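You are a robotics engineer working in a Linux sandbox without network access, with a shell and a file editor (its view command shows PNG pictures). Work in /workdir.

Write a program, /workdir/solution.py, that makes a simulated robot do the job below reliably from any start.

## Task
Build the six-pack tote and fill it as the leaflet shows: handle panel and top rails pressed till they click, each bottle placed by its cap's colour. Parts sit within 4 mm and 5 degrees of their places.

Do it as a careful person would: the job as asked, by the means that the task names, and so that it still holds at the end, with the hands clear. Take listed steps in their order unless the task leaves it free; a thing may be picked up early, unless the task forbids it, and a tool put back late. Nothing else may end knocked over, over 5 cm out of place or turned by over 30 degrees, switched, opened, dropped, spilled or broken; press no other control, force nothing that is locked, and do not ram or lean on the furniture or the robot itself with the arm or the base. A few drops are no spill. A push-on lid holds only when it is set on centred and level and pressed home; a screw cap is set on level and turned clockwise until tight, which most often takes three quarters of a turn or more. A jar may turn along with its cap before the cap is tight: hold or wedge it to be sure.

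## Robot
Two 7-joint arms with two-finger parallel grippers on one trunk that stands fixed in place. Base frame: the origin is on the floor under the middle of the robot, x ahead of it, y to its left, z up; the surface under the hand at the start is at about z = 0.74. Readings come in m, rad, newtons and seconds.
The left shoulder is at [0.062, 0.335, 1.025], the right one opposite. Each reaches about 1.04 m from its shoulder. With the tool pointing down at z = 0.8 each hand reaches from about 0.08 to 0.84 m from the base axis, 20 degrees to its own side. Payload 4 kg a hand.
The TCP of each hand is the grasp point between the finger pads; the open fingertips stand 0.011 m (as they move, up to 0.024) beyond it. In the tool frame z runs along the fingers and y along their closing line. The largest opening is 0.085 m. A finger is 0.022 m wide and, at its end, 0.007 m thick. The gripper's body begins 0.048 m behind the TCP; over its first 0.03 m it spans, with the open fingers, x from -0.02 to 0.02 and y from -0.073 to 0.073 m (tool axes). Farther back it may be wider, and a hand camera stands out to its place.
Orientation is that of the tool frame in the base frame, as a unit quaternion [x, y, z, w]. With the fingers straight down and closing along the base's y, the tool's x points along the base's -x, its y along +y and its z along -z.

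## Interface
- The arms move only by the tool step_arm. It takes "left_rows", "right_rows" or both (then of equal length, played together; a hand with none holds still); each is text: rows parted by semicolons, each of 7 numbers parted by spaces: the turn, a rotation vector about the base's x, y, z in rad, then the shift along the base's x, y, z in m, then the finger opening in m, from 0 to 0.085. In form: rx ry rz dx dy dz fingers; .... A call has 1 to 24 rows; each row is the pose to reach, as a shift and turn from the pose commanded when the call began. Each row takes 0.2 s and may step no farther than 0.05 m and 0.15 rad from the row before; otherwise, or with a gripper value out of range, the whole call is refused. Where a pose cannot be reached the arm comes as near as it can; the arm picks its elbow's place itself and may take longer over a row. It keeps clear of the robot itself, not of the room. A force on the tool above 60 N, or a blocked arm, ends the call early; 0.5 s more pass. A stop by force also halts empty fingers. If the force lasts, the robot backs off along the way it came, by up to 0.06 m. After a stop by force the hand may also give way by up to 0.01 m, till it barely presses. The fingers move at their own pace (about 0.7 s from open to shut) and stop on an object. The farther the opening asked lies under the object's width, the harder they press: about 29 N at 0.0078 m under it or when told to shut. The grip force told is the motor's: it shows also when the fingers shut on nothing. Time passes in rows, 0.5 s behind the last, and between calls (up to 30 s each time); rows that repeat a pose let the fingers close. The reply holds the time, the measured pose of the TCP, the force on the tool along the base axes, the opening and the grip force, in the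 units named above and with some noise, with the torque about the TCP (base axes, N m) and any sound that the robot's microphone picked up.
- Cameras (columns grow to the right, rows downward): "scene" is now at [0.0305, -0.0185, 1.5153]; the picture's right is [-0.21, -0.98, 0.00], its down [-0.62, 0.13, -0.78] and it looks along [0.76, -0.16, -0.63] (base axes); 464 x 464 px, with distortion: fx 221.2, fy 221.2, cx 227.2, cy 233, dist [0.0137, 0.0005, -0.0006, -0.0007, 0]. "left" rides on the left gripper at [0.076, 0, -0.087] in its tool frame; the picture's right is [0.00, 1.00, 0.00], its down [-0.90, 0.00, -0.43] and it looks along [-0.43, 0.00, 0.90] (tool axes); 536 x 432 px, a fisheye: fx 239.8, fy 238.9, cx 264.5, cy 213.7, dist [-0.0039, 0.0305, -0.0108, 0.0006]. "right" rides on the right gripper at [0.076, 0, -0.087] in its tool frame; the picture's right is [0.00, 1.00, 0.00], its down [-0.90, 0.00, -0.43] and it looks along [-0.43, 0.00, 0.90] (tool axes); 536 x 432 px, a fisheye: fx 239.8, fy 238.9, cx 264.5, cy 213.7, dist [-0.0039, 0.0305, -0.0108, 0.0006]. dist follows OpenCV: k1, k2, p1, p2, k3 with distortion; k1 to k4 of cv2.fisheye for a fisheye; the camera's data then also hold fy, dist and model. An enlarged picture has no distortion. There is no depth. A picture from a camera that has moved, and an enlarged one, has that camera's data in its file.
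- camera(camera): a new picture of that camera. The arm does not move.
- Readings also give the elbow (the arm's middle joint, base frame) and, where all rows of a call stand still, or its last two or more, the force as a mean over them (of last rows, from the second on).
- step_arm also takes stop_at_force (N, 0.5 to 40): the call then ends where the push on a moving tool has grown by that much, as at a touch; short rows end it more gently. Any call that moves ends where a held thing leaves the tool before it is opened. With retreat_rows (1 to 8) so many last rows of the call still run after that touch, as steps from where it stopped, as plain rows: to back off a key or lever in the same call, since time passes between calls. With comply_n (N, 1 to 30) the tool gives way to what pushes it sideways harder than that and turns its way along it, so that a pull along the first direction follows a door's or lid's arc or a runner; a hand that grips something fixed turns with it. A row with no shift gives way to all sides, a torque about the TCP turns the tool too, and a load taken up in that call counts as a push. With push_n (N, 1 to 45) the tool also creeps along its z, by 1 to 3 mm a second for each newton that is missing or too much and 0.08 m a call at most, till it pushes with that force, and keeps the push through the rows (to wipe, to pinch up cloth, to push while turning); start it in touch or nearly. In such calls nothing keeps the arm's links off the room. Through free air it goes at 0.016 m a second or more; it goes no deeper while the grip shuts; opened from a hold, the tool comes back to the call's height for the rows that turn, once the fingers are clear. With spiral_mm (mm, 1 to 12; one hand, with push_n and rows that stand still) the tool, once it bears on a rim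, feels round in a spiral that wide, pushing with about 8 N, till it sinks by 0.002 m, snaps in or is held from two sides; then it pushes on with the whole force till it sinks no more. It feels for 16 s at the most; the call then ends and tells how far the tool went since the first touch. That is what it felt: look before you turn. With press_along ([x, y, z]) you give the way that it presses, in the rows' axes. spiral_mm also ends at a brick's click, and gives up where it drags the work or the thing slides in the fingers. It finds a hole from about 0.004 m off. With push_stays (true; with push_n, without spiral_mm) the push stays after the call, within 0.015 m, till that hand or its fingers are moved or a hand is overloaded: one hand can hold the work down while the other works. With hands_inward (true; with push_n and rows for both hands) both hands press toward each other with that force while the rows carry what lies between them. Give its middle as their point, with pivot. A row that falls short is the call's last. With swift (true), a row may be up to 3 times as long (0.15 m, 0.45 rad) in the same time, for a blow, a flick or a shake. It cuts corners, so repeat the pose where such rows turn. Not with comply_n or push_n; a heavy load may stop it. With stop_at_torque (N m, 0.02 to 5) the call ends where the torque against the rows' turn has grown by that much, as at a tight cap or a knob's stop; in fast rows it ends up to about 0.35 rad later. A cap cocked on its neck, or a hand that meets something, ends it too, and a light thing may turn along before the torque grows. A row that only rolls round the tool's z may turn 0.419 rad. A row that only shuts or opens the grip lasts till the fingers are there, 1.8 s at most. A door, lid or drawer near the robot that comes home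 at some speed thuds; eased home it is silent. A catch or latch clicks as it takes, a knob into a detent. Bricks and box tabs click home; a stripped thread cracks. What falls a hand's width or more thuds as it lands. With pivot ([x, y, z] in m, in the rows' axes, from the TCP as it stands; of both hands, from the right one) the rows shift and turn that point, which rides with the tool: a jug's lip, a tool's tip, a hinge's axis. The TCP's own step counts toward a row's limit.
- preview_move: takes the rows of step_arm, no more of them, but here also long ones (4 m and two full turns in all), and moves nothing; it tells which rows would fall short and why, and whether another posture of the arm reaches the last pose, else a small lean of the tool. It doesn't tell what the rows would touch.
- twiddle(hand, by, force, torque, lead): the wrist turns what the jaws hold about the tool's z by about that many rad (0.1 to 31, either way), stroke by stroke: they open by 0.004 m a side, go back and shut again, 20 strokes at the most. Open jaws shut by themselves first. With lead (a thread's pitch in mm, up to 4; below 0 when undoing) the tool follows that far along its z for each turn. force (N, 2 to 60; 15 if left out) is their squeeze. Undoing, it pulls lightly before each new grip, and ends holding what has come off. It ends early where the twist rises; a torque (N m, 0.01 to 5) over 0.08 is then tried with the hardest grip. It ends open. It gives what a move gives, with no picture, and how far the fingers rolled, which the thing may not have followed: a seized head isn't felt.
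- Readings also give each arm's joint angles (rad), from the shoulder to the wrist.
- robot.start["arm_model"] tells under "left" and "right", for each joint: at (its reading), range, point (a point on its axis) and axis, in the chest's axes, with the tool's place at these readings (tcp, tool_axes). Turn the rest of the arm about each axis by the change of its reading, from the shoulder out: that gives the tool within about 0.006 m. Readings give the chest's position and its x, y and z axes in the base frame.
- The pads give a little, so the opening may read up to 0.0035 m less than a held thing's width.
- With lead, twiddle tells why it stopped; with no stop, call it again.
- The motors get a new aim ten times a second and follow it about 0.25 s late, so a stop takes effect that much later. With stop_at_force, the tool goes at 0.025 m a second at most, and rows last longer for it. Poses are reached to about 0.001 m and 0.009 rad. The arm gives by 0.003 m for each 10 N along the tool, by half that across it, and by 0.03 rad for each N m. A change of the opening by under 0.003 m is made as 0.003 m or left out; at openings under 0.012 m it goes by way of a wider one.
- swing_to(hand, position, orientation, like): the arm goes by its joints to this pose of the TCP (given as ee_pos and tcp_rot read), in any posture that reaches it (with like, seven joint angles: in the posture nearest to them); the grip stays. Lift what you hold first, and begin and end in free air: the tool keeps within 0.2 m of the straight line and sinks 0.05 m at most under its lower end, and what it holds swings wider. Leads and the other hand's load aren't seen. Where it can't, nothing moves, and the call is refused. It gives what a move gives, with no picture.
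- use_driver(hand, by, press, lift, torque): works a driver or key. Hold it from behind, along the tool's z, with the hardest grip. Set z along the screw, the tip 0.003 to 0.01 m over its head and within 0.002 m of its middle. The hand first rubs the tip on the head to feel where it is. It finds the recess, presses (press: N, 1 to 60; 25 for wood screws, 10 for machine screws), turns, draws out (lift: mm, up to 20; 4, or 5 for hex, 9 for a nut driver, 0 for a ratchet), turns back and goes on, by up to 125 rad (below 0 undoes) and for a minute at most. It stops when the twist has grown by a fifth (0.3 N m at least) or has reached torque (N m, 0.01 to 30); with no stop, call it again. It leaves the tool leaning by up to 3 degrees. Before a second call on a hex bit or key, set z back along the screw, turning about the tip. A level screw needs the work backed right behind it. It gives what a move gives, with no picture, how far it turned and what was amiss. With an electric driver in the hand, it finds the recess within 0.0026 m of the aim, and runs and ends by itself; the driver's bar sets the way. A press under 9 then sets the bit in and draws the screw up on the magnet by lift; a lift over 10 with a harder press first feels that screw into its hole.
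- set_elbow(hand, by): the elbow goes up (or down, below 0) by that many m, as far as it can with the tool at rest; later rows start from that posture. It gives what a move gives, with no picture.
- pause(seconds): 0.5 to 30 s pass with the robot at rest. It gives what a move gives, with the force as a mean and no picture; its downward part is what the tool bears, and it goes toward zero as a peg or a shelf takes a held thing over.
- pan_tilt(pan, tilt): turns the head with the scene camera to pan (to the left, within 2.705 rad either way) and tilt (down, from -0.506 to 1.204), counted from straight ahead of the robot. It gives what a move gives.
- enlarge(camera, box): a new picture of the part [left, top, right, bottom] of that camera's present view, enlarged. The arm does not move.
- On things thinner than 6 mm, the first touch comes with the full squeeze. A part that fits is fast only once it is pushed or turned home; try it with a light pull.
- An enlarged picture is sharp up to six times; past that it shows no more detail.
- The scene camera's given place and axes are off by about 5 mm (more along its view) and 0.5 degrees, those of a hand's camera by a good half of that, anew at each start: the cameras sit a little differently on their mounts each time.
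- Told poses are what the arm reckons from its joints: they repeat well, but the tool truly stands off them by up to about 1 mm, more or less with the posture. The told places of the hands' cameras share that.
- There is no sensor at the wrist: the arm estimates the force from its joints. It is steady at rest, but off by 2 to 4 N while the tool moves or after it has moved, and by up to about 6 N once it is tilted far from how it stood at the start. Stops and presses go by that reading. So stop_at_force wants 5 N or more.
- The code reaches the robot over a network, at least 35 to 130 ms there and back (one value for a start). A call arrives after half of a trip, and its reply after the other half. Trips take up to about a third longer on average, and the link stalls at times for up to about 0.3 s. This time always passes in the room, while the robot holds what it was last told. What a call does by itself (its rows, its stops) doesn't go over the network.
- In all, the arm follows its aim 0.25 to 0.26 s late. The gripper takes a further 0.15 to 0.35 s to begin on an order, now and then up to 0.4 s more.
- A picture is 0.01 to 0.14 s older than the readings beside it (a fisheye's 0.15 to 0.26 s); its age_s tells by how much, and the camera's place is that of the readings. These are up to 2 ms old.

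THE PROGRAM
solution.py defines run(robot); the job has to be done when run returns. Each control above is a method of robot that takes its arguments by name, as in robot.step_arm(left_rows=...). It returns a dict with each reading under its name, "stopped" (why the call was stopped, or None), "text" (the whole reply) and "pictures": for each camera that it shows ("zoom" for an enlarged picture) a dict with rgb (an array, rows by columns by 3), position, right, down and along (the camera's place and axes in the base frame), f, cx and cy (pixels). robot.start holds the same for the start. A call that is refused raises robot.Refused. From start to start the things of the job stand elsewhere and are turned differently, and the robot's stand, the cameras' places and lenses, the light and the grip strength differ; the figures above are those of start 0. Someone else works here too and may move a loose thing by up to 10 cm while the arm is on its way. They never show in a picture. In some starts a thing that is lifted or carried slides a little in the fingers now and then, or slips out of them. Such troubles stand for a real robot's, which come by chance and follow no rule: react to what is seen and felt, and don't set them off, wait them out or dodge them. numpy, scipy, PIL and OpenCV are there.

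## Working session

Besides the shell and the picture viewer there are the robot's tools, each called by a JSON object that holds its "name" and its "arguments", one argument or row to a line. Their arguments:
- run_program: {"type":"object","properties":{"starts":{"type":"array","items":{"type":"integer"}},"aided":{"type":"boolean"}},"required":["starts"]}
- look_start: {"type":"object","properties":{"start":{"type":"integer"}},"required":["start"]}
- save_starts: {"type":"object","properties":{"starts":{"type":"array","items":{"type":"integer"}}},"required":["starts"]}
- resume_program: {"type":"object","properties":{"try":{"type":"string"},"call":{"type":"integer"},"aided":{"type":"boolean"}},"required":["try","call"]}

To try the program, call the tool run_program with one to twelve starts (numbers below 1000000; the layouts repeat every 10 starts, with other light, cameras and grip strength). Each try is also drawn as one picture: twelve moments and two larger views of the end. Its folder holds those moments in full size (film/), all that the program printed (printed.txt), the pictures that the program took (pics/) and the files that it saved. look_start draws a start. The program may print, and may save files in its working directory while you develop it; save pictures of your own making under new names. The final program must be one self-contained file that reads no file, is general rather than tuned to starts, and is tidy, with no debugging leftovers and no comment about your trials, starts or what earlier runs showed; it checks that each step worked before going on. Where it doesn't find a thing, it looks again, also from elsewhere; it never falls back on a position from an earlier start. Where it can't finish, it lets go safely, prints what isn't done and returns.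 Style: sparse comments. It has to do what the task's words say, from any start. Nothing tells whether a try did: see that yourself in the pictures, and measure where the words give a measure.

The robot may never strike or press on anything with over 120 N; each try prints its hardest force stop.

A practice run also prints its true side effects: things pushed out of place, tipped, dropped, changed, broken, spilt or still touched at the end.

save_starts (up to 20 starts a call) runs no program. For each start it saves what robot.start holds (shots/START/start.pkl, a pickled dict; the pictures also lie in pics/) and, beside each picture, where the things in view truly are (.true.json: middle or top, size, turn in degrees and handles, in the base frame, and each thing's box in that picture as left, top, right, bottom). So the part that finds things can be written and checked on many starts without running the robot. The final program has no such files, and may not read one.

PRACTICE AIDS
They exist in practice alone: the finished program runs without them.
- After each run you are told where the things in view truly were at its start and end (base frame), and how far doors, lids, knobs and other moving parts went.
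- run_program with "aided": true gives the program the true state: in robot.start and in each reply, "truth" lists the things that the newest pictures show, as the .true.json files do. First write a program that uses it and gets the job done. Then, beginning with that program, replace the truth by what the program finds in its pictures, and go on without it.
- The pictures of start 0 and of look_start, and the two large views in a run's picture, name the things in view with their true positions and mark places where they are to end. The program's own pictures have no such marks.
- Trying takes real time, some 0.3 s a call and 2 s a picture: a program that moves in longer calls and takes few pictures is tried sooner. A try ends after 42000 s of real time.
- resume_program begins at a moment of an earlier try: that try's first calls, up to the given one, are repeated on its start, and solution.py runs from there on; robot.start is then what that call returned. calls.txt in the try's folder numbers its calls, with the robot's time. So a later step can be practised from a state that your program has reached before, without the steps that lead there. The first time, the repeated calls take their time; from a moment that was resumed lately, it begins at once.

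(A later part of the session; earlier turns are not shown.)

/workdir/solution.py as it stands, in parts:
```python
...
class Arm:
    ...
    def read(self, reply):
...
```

View /tmp/m224a.png

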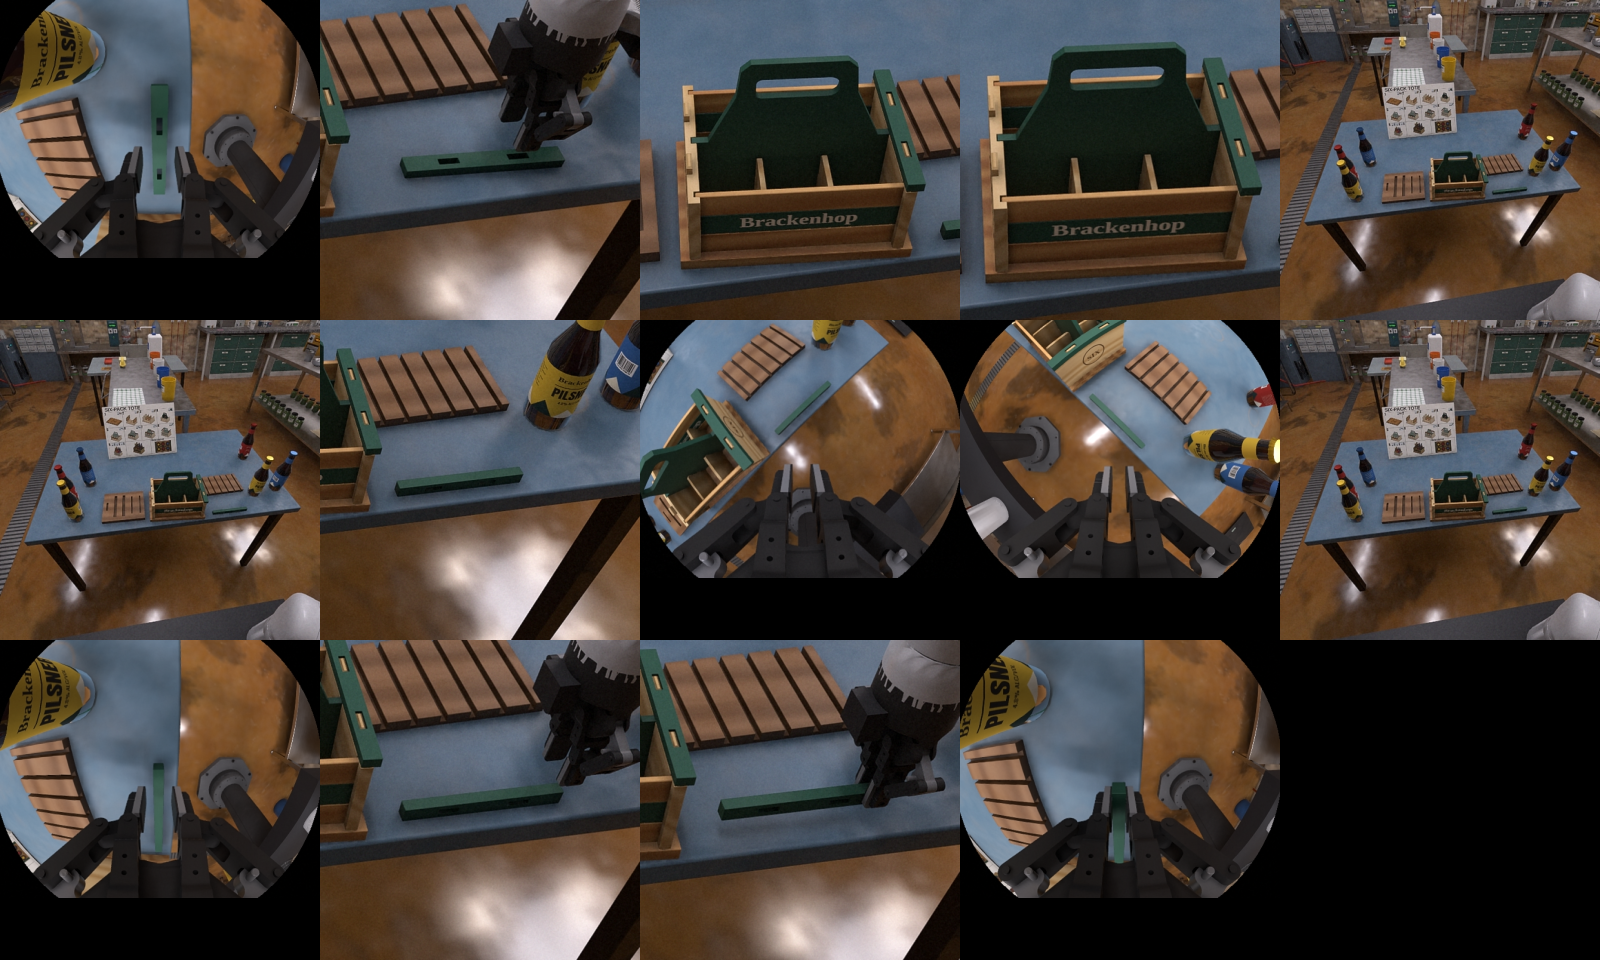

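View /tmp/m224b.png

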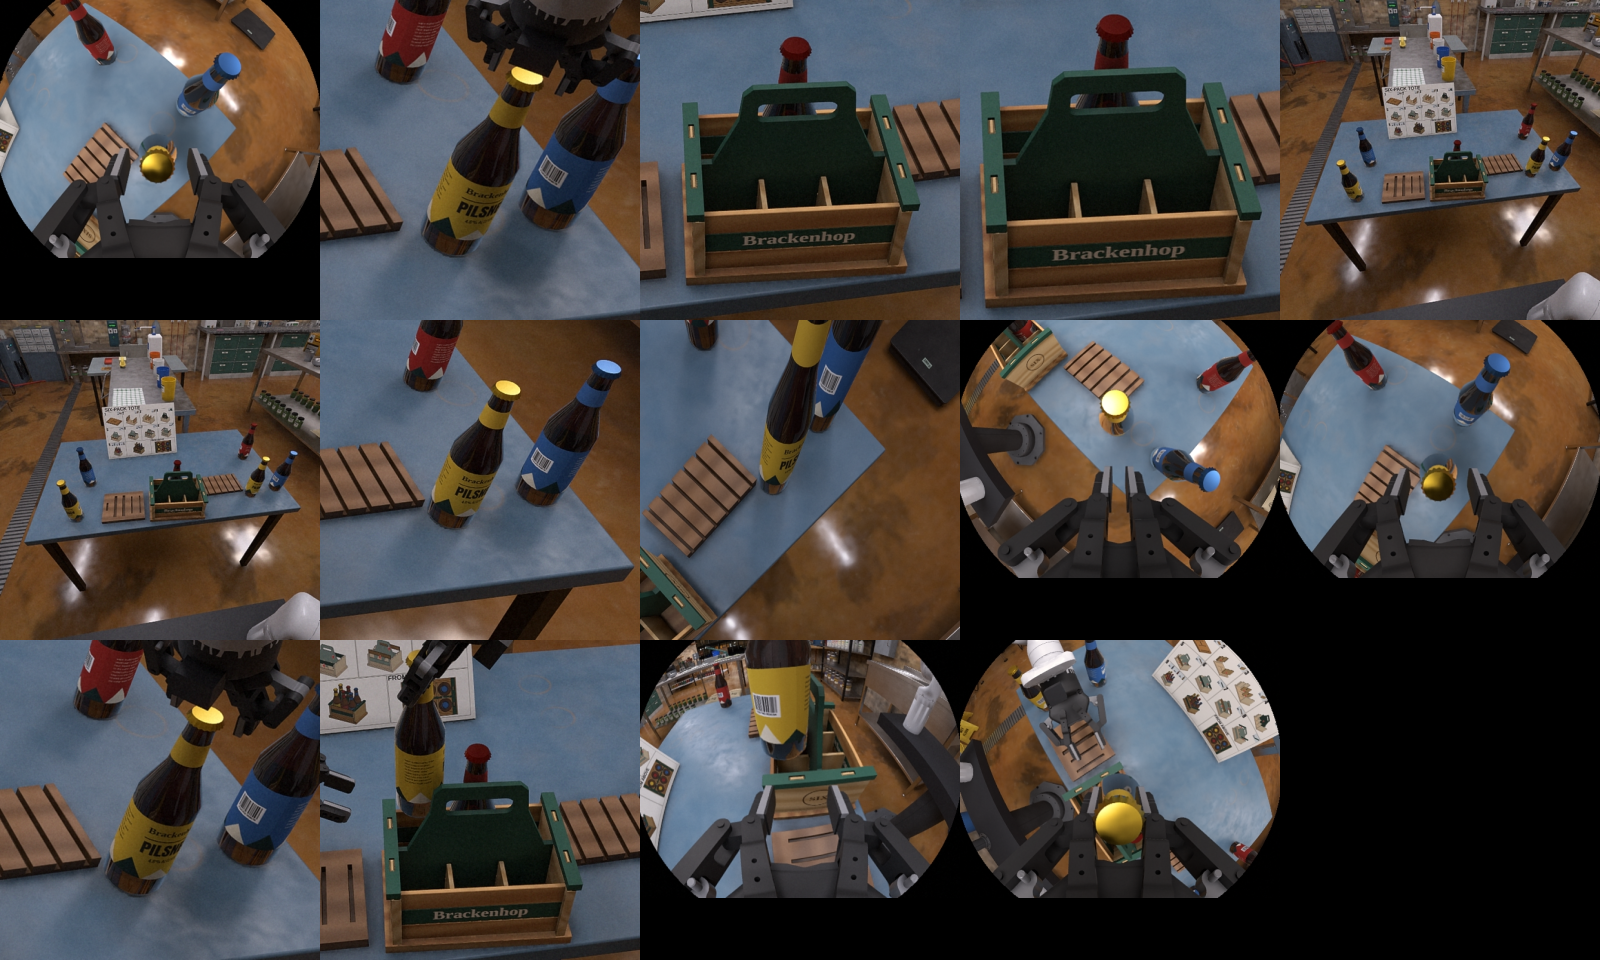

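View /tmp/m226a.png

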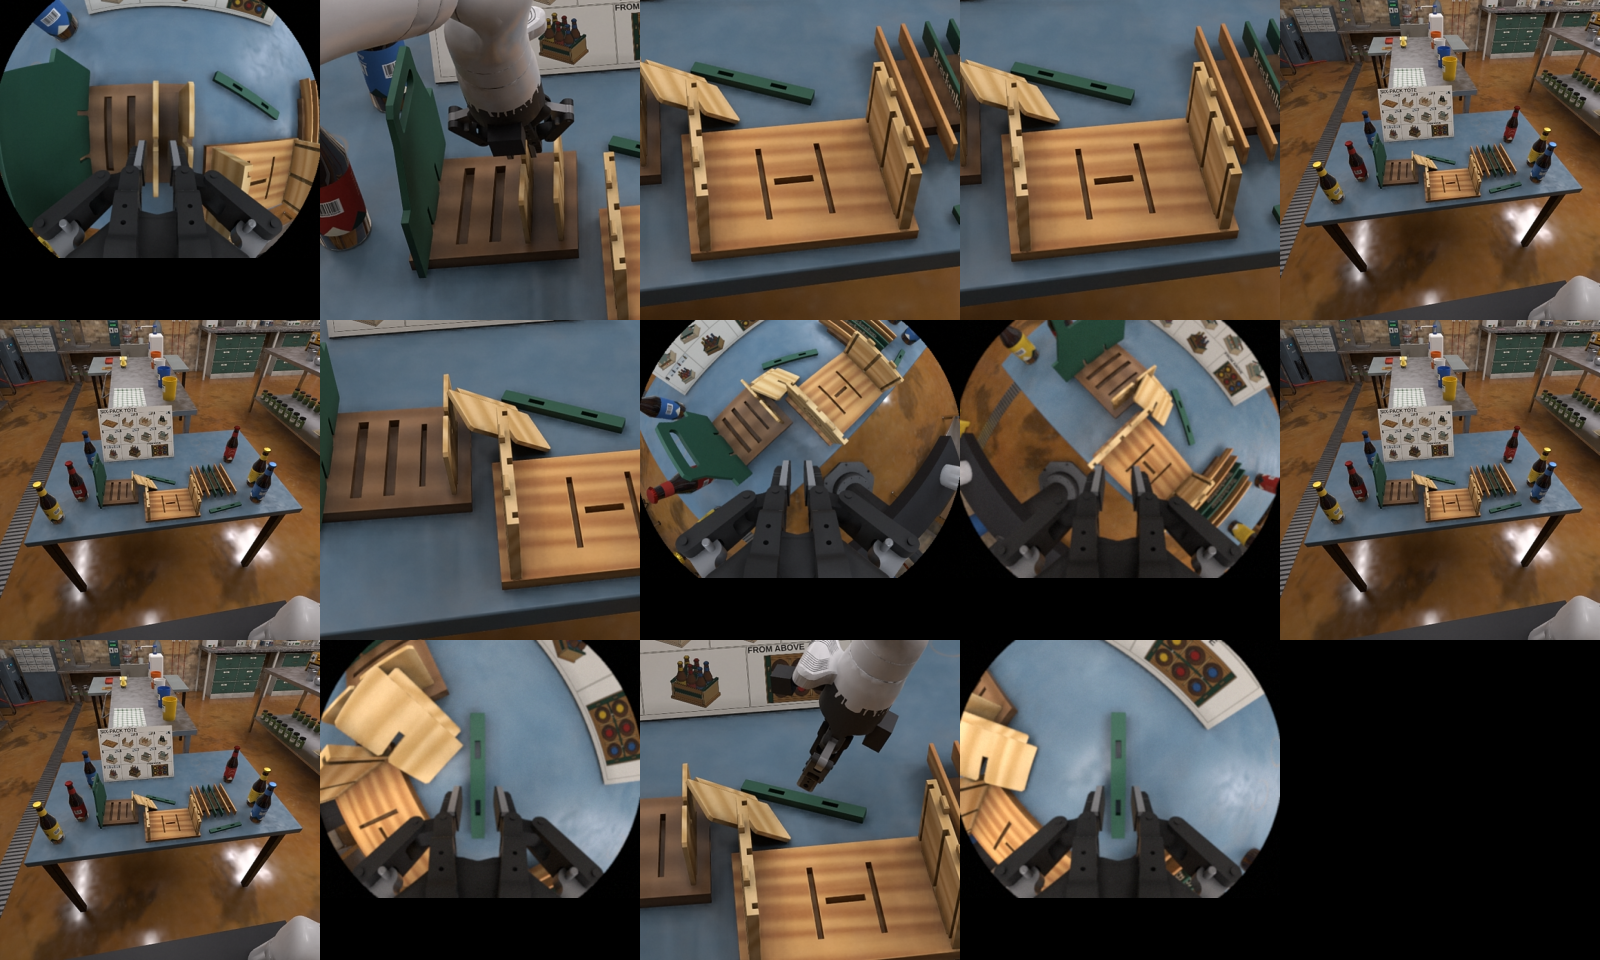

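View /tmp/m226b.png

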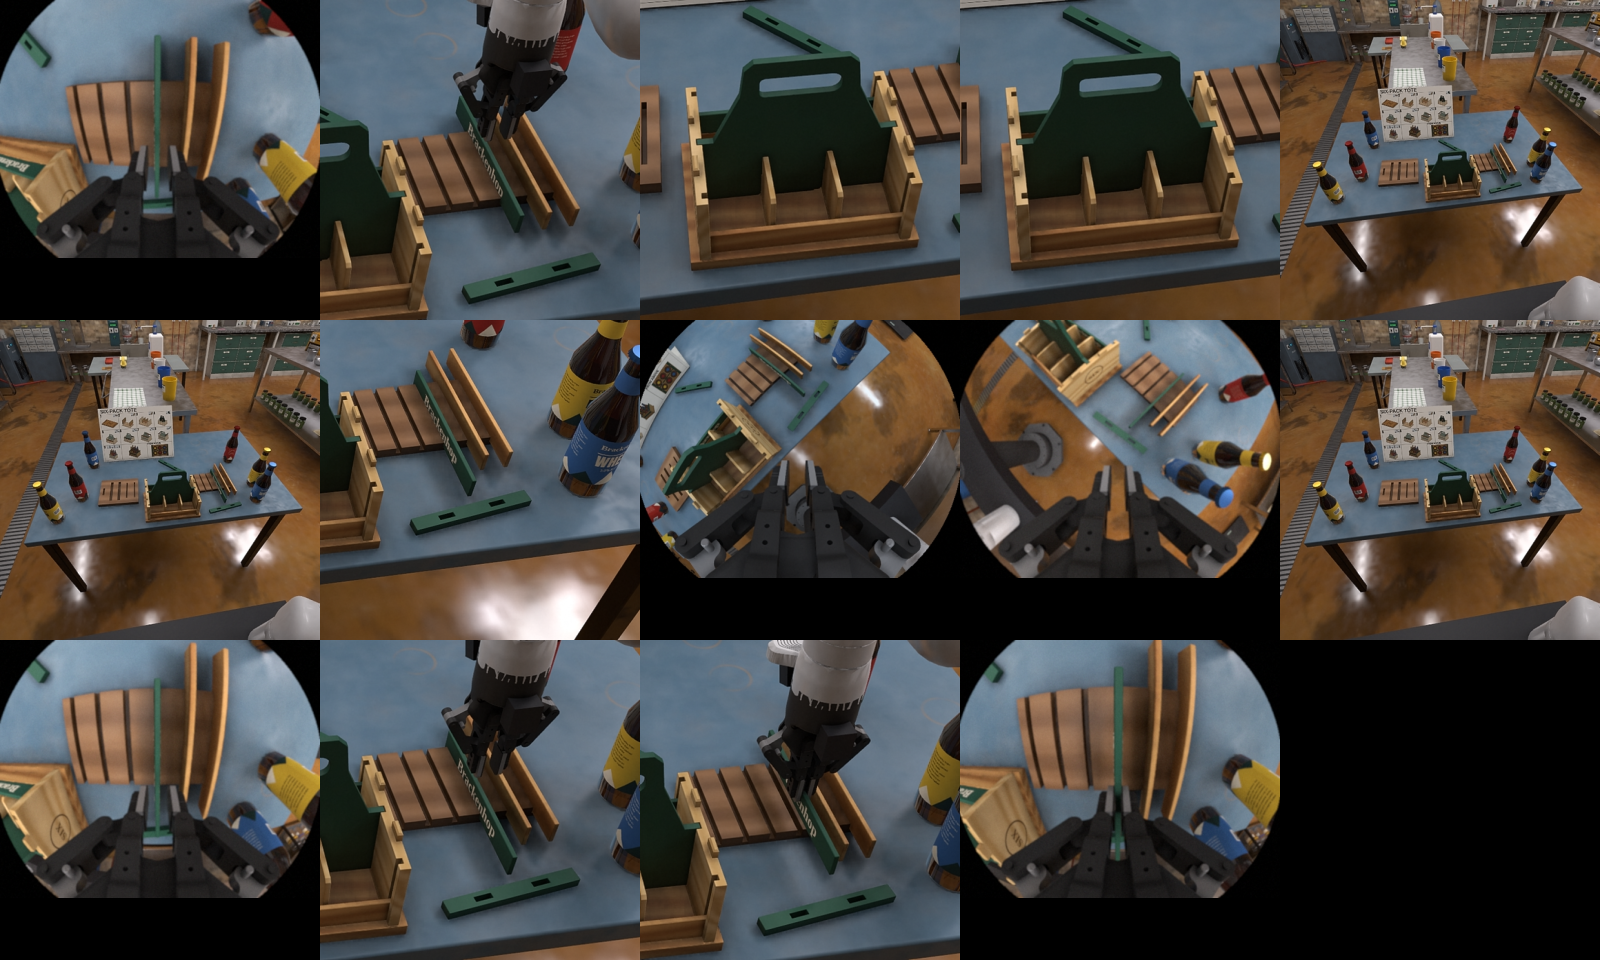

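View /tmp/m226c.png

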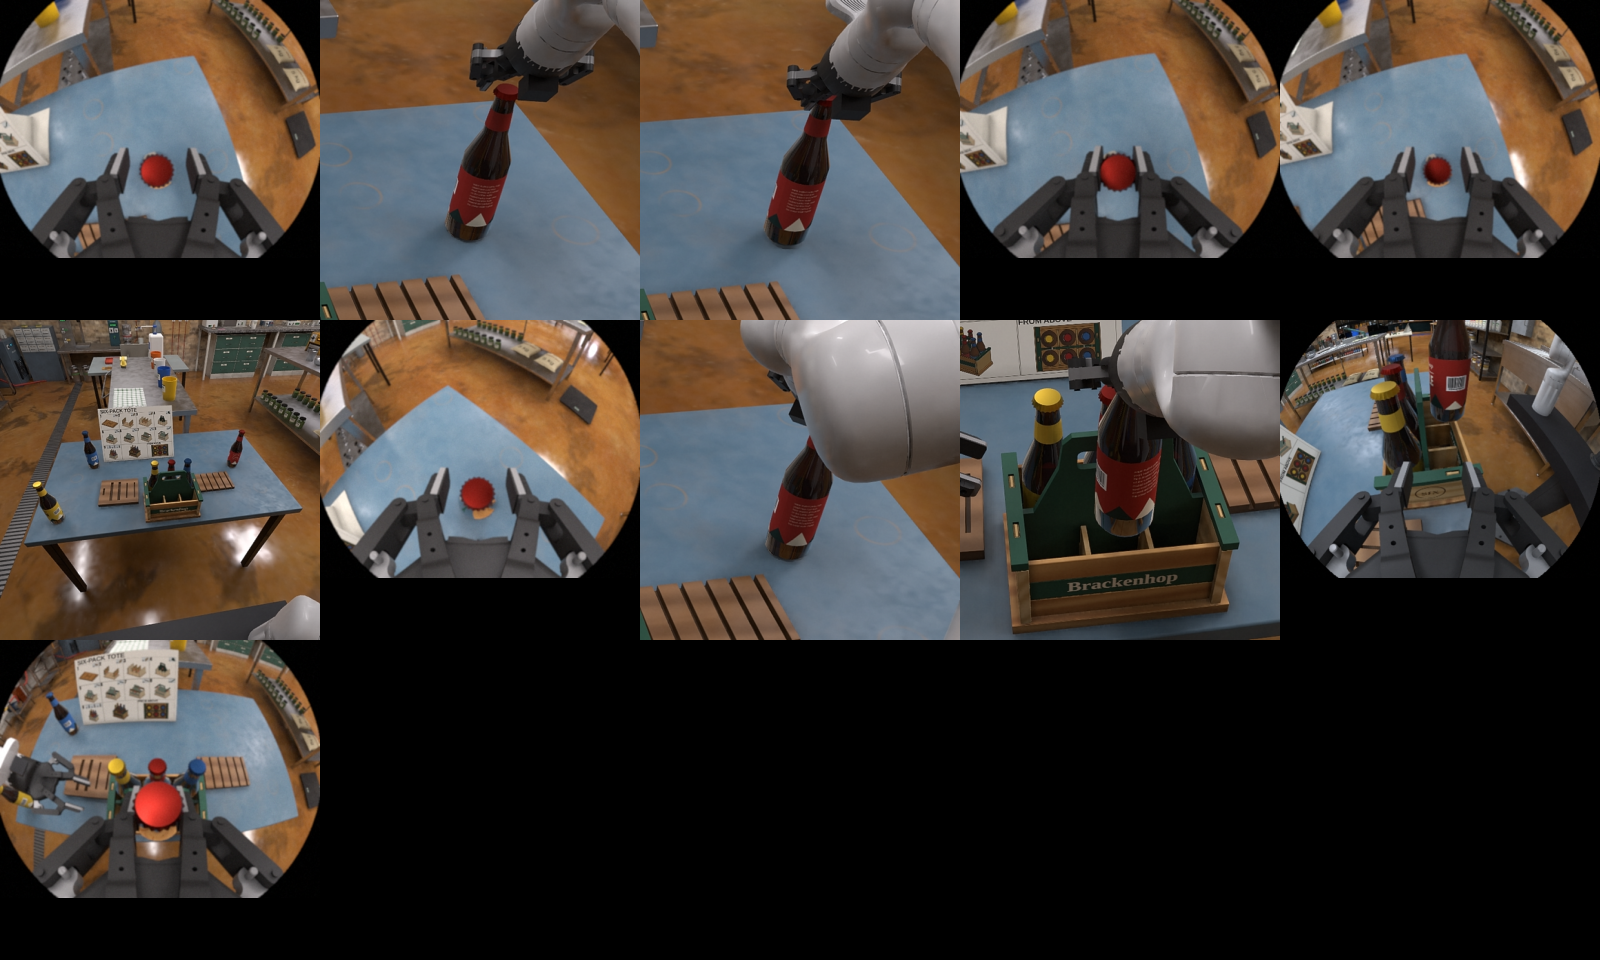

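View /tmp/m228a.png

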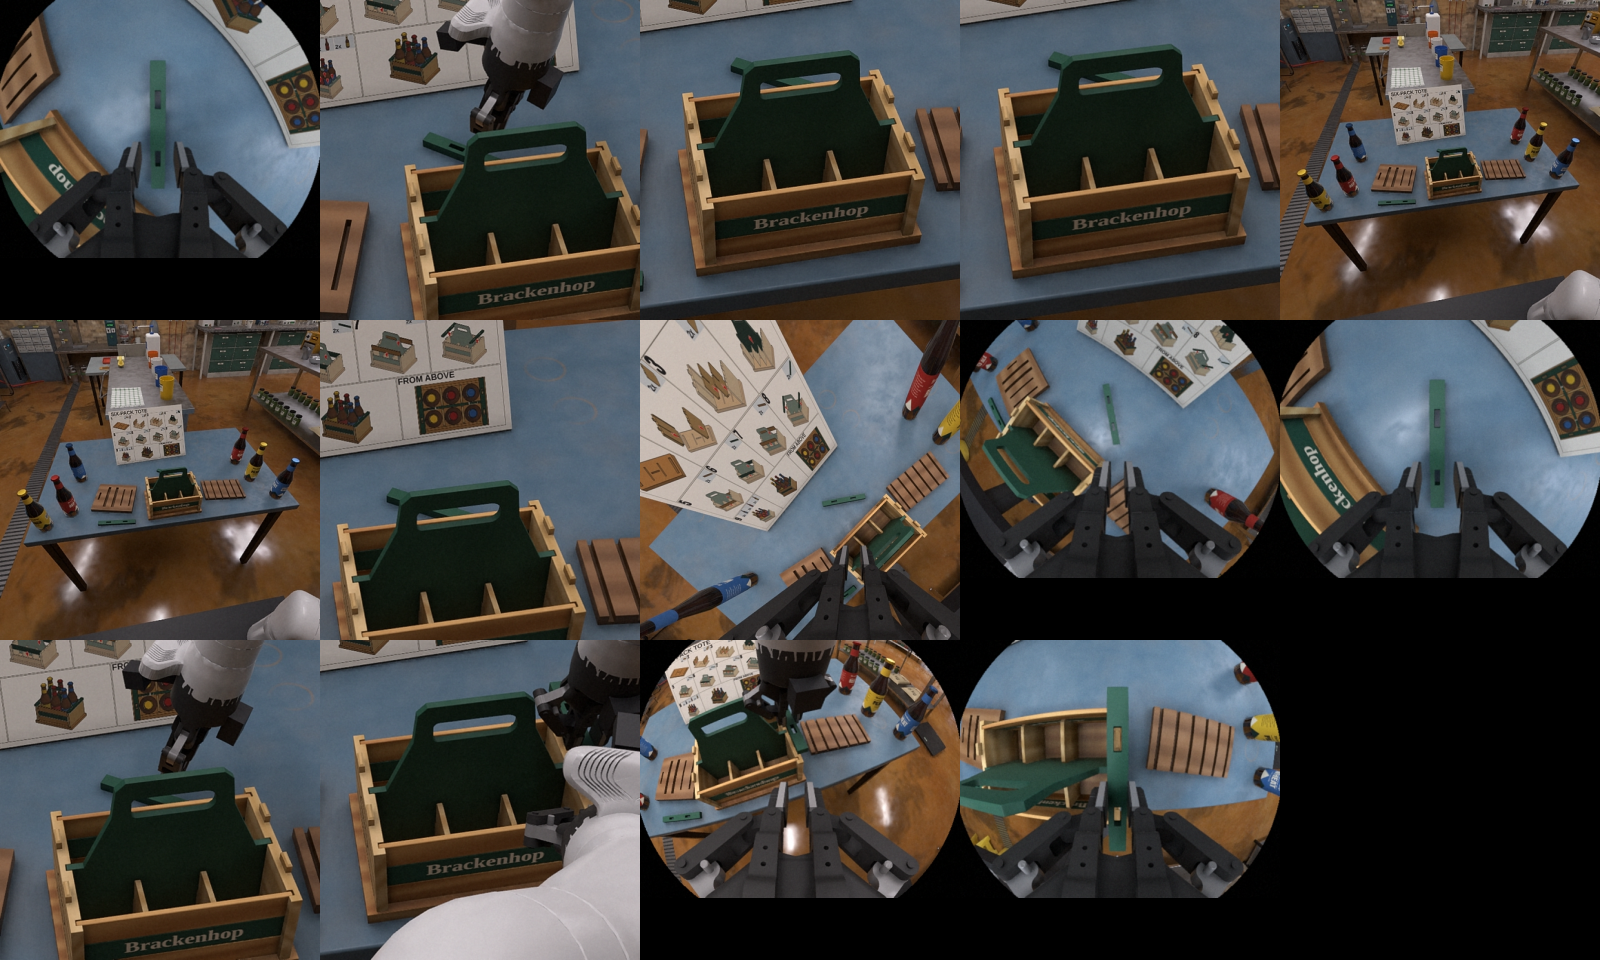

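```bash
cd /workdir && for s in 220 221 222 223 224 225 226 227 228 229; do cmp solution.py runs/059_start$s/solution.py || echo diff $s; done; python3 -c "import ast;ast.parse(open('solution.py').read());print('parses')"; grep -nE "open\(|imread|imwrite|pickle|truth|np\.load|\.save\(|time\.sleep" solution.py; grep -nE "^(import|from) " solution.py; grep -c "#" solution.py; grep -n "#" solution.py | head -40; grep -n "print(" solution.py
```

```text
parses
2:import math
3:from collections import namedtuple
4:from contextlib import suppress
5:from functools import cache, cached_property
6:from heapq import heappop, heappush, merge
7:from itertools import chain, count, islice, product
9:import cv2
10:import numpy as np
11:from numpy.linalg import inv
12:from scipy.optimize import least_squares
13:from scipy.spatial import ConvexHull
14:from scipy.spatial.transform import Rotation
15
32:# ---------------------------------------------------------------- poses
118:# ---------------------------------------------------------------- shapes (drawn in mm)
417:# ---------------------------------------------------------------- pictures and edge fitting
419:# Each material's span of red over green, green over blue and brightness, as logarithms.
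742:# ---------------------------------------------------------------- finding a part that has fallen
859:# ---------------------------------------------------------------- arms
1048:# ---------------------------------------------------------------- cameras
1110:# ---------------------------------------------------------------- the things of the job, grasps and routes
1458:# ---------------------------------------------------------------- knowing where things are
1791:                    # A rail that is not seen may lie under a fallen part.
1894:# ---------------------------------------------------------------- the job
1975:    # ------------------------------------------------------------ making room
2149:    # ------------------------------------------------------------ taking and putting
2317:    # ------------------------------------------------------------ getting fallen parts back
2530:    # ------------------------------------------------------------ fitting parts
2900:        print("The tote is built and filled.")
2902:        print(f"Stopped: {trouble}. Not in place:", ", ".join(kind.name for kind, _ in job.missing()) or "all parts")
```

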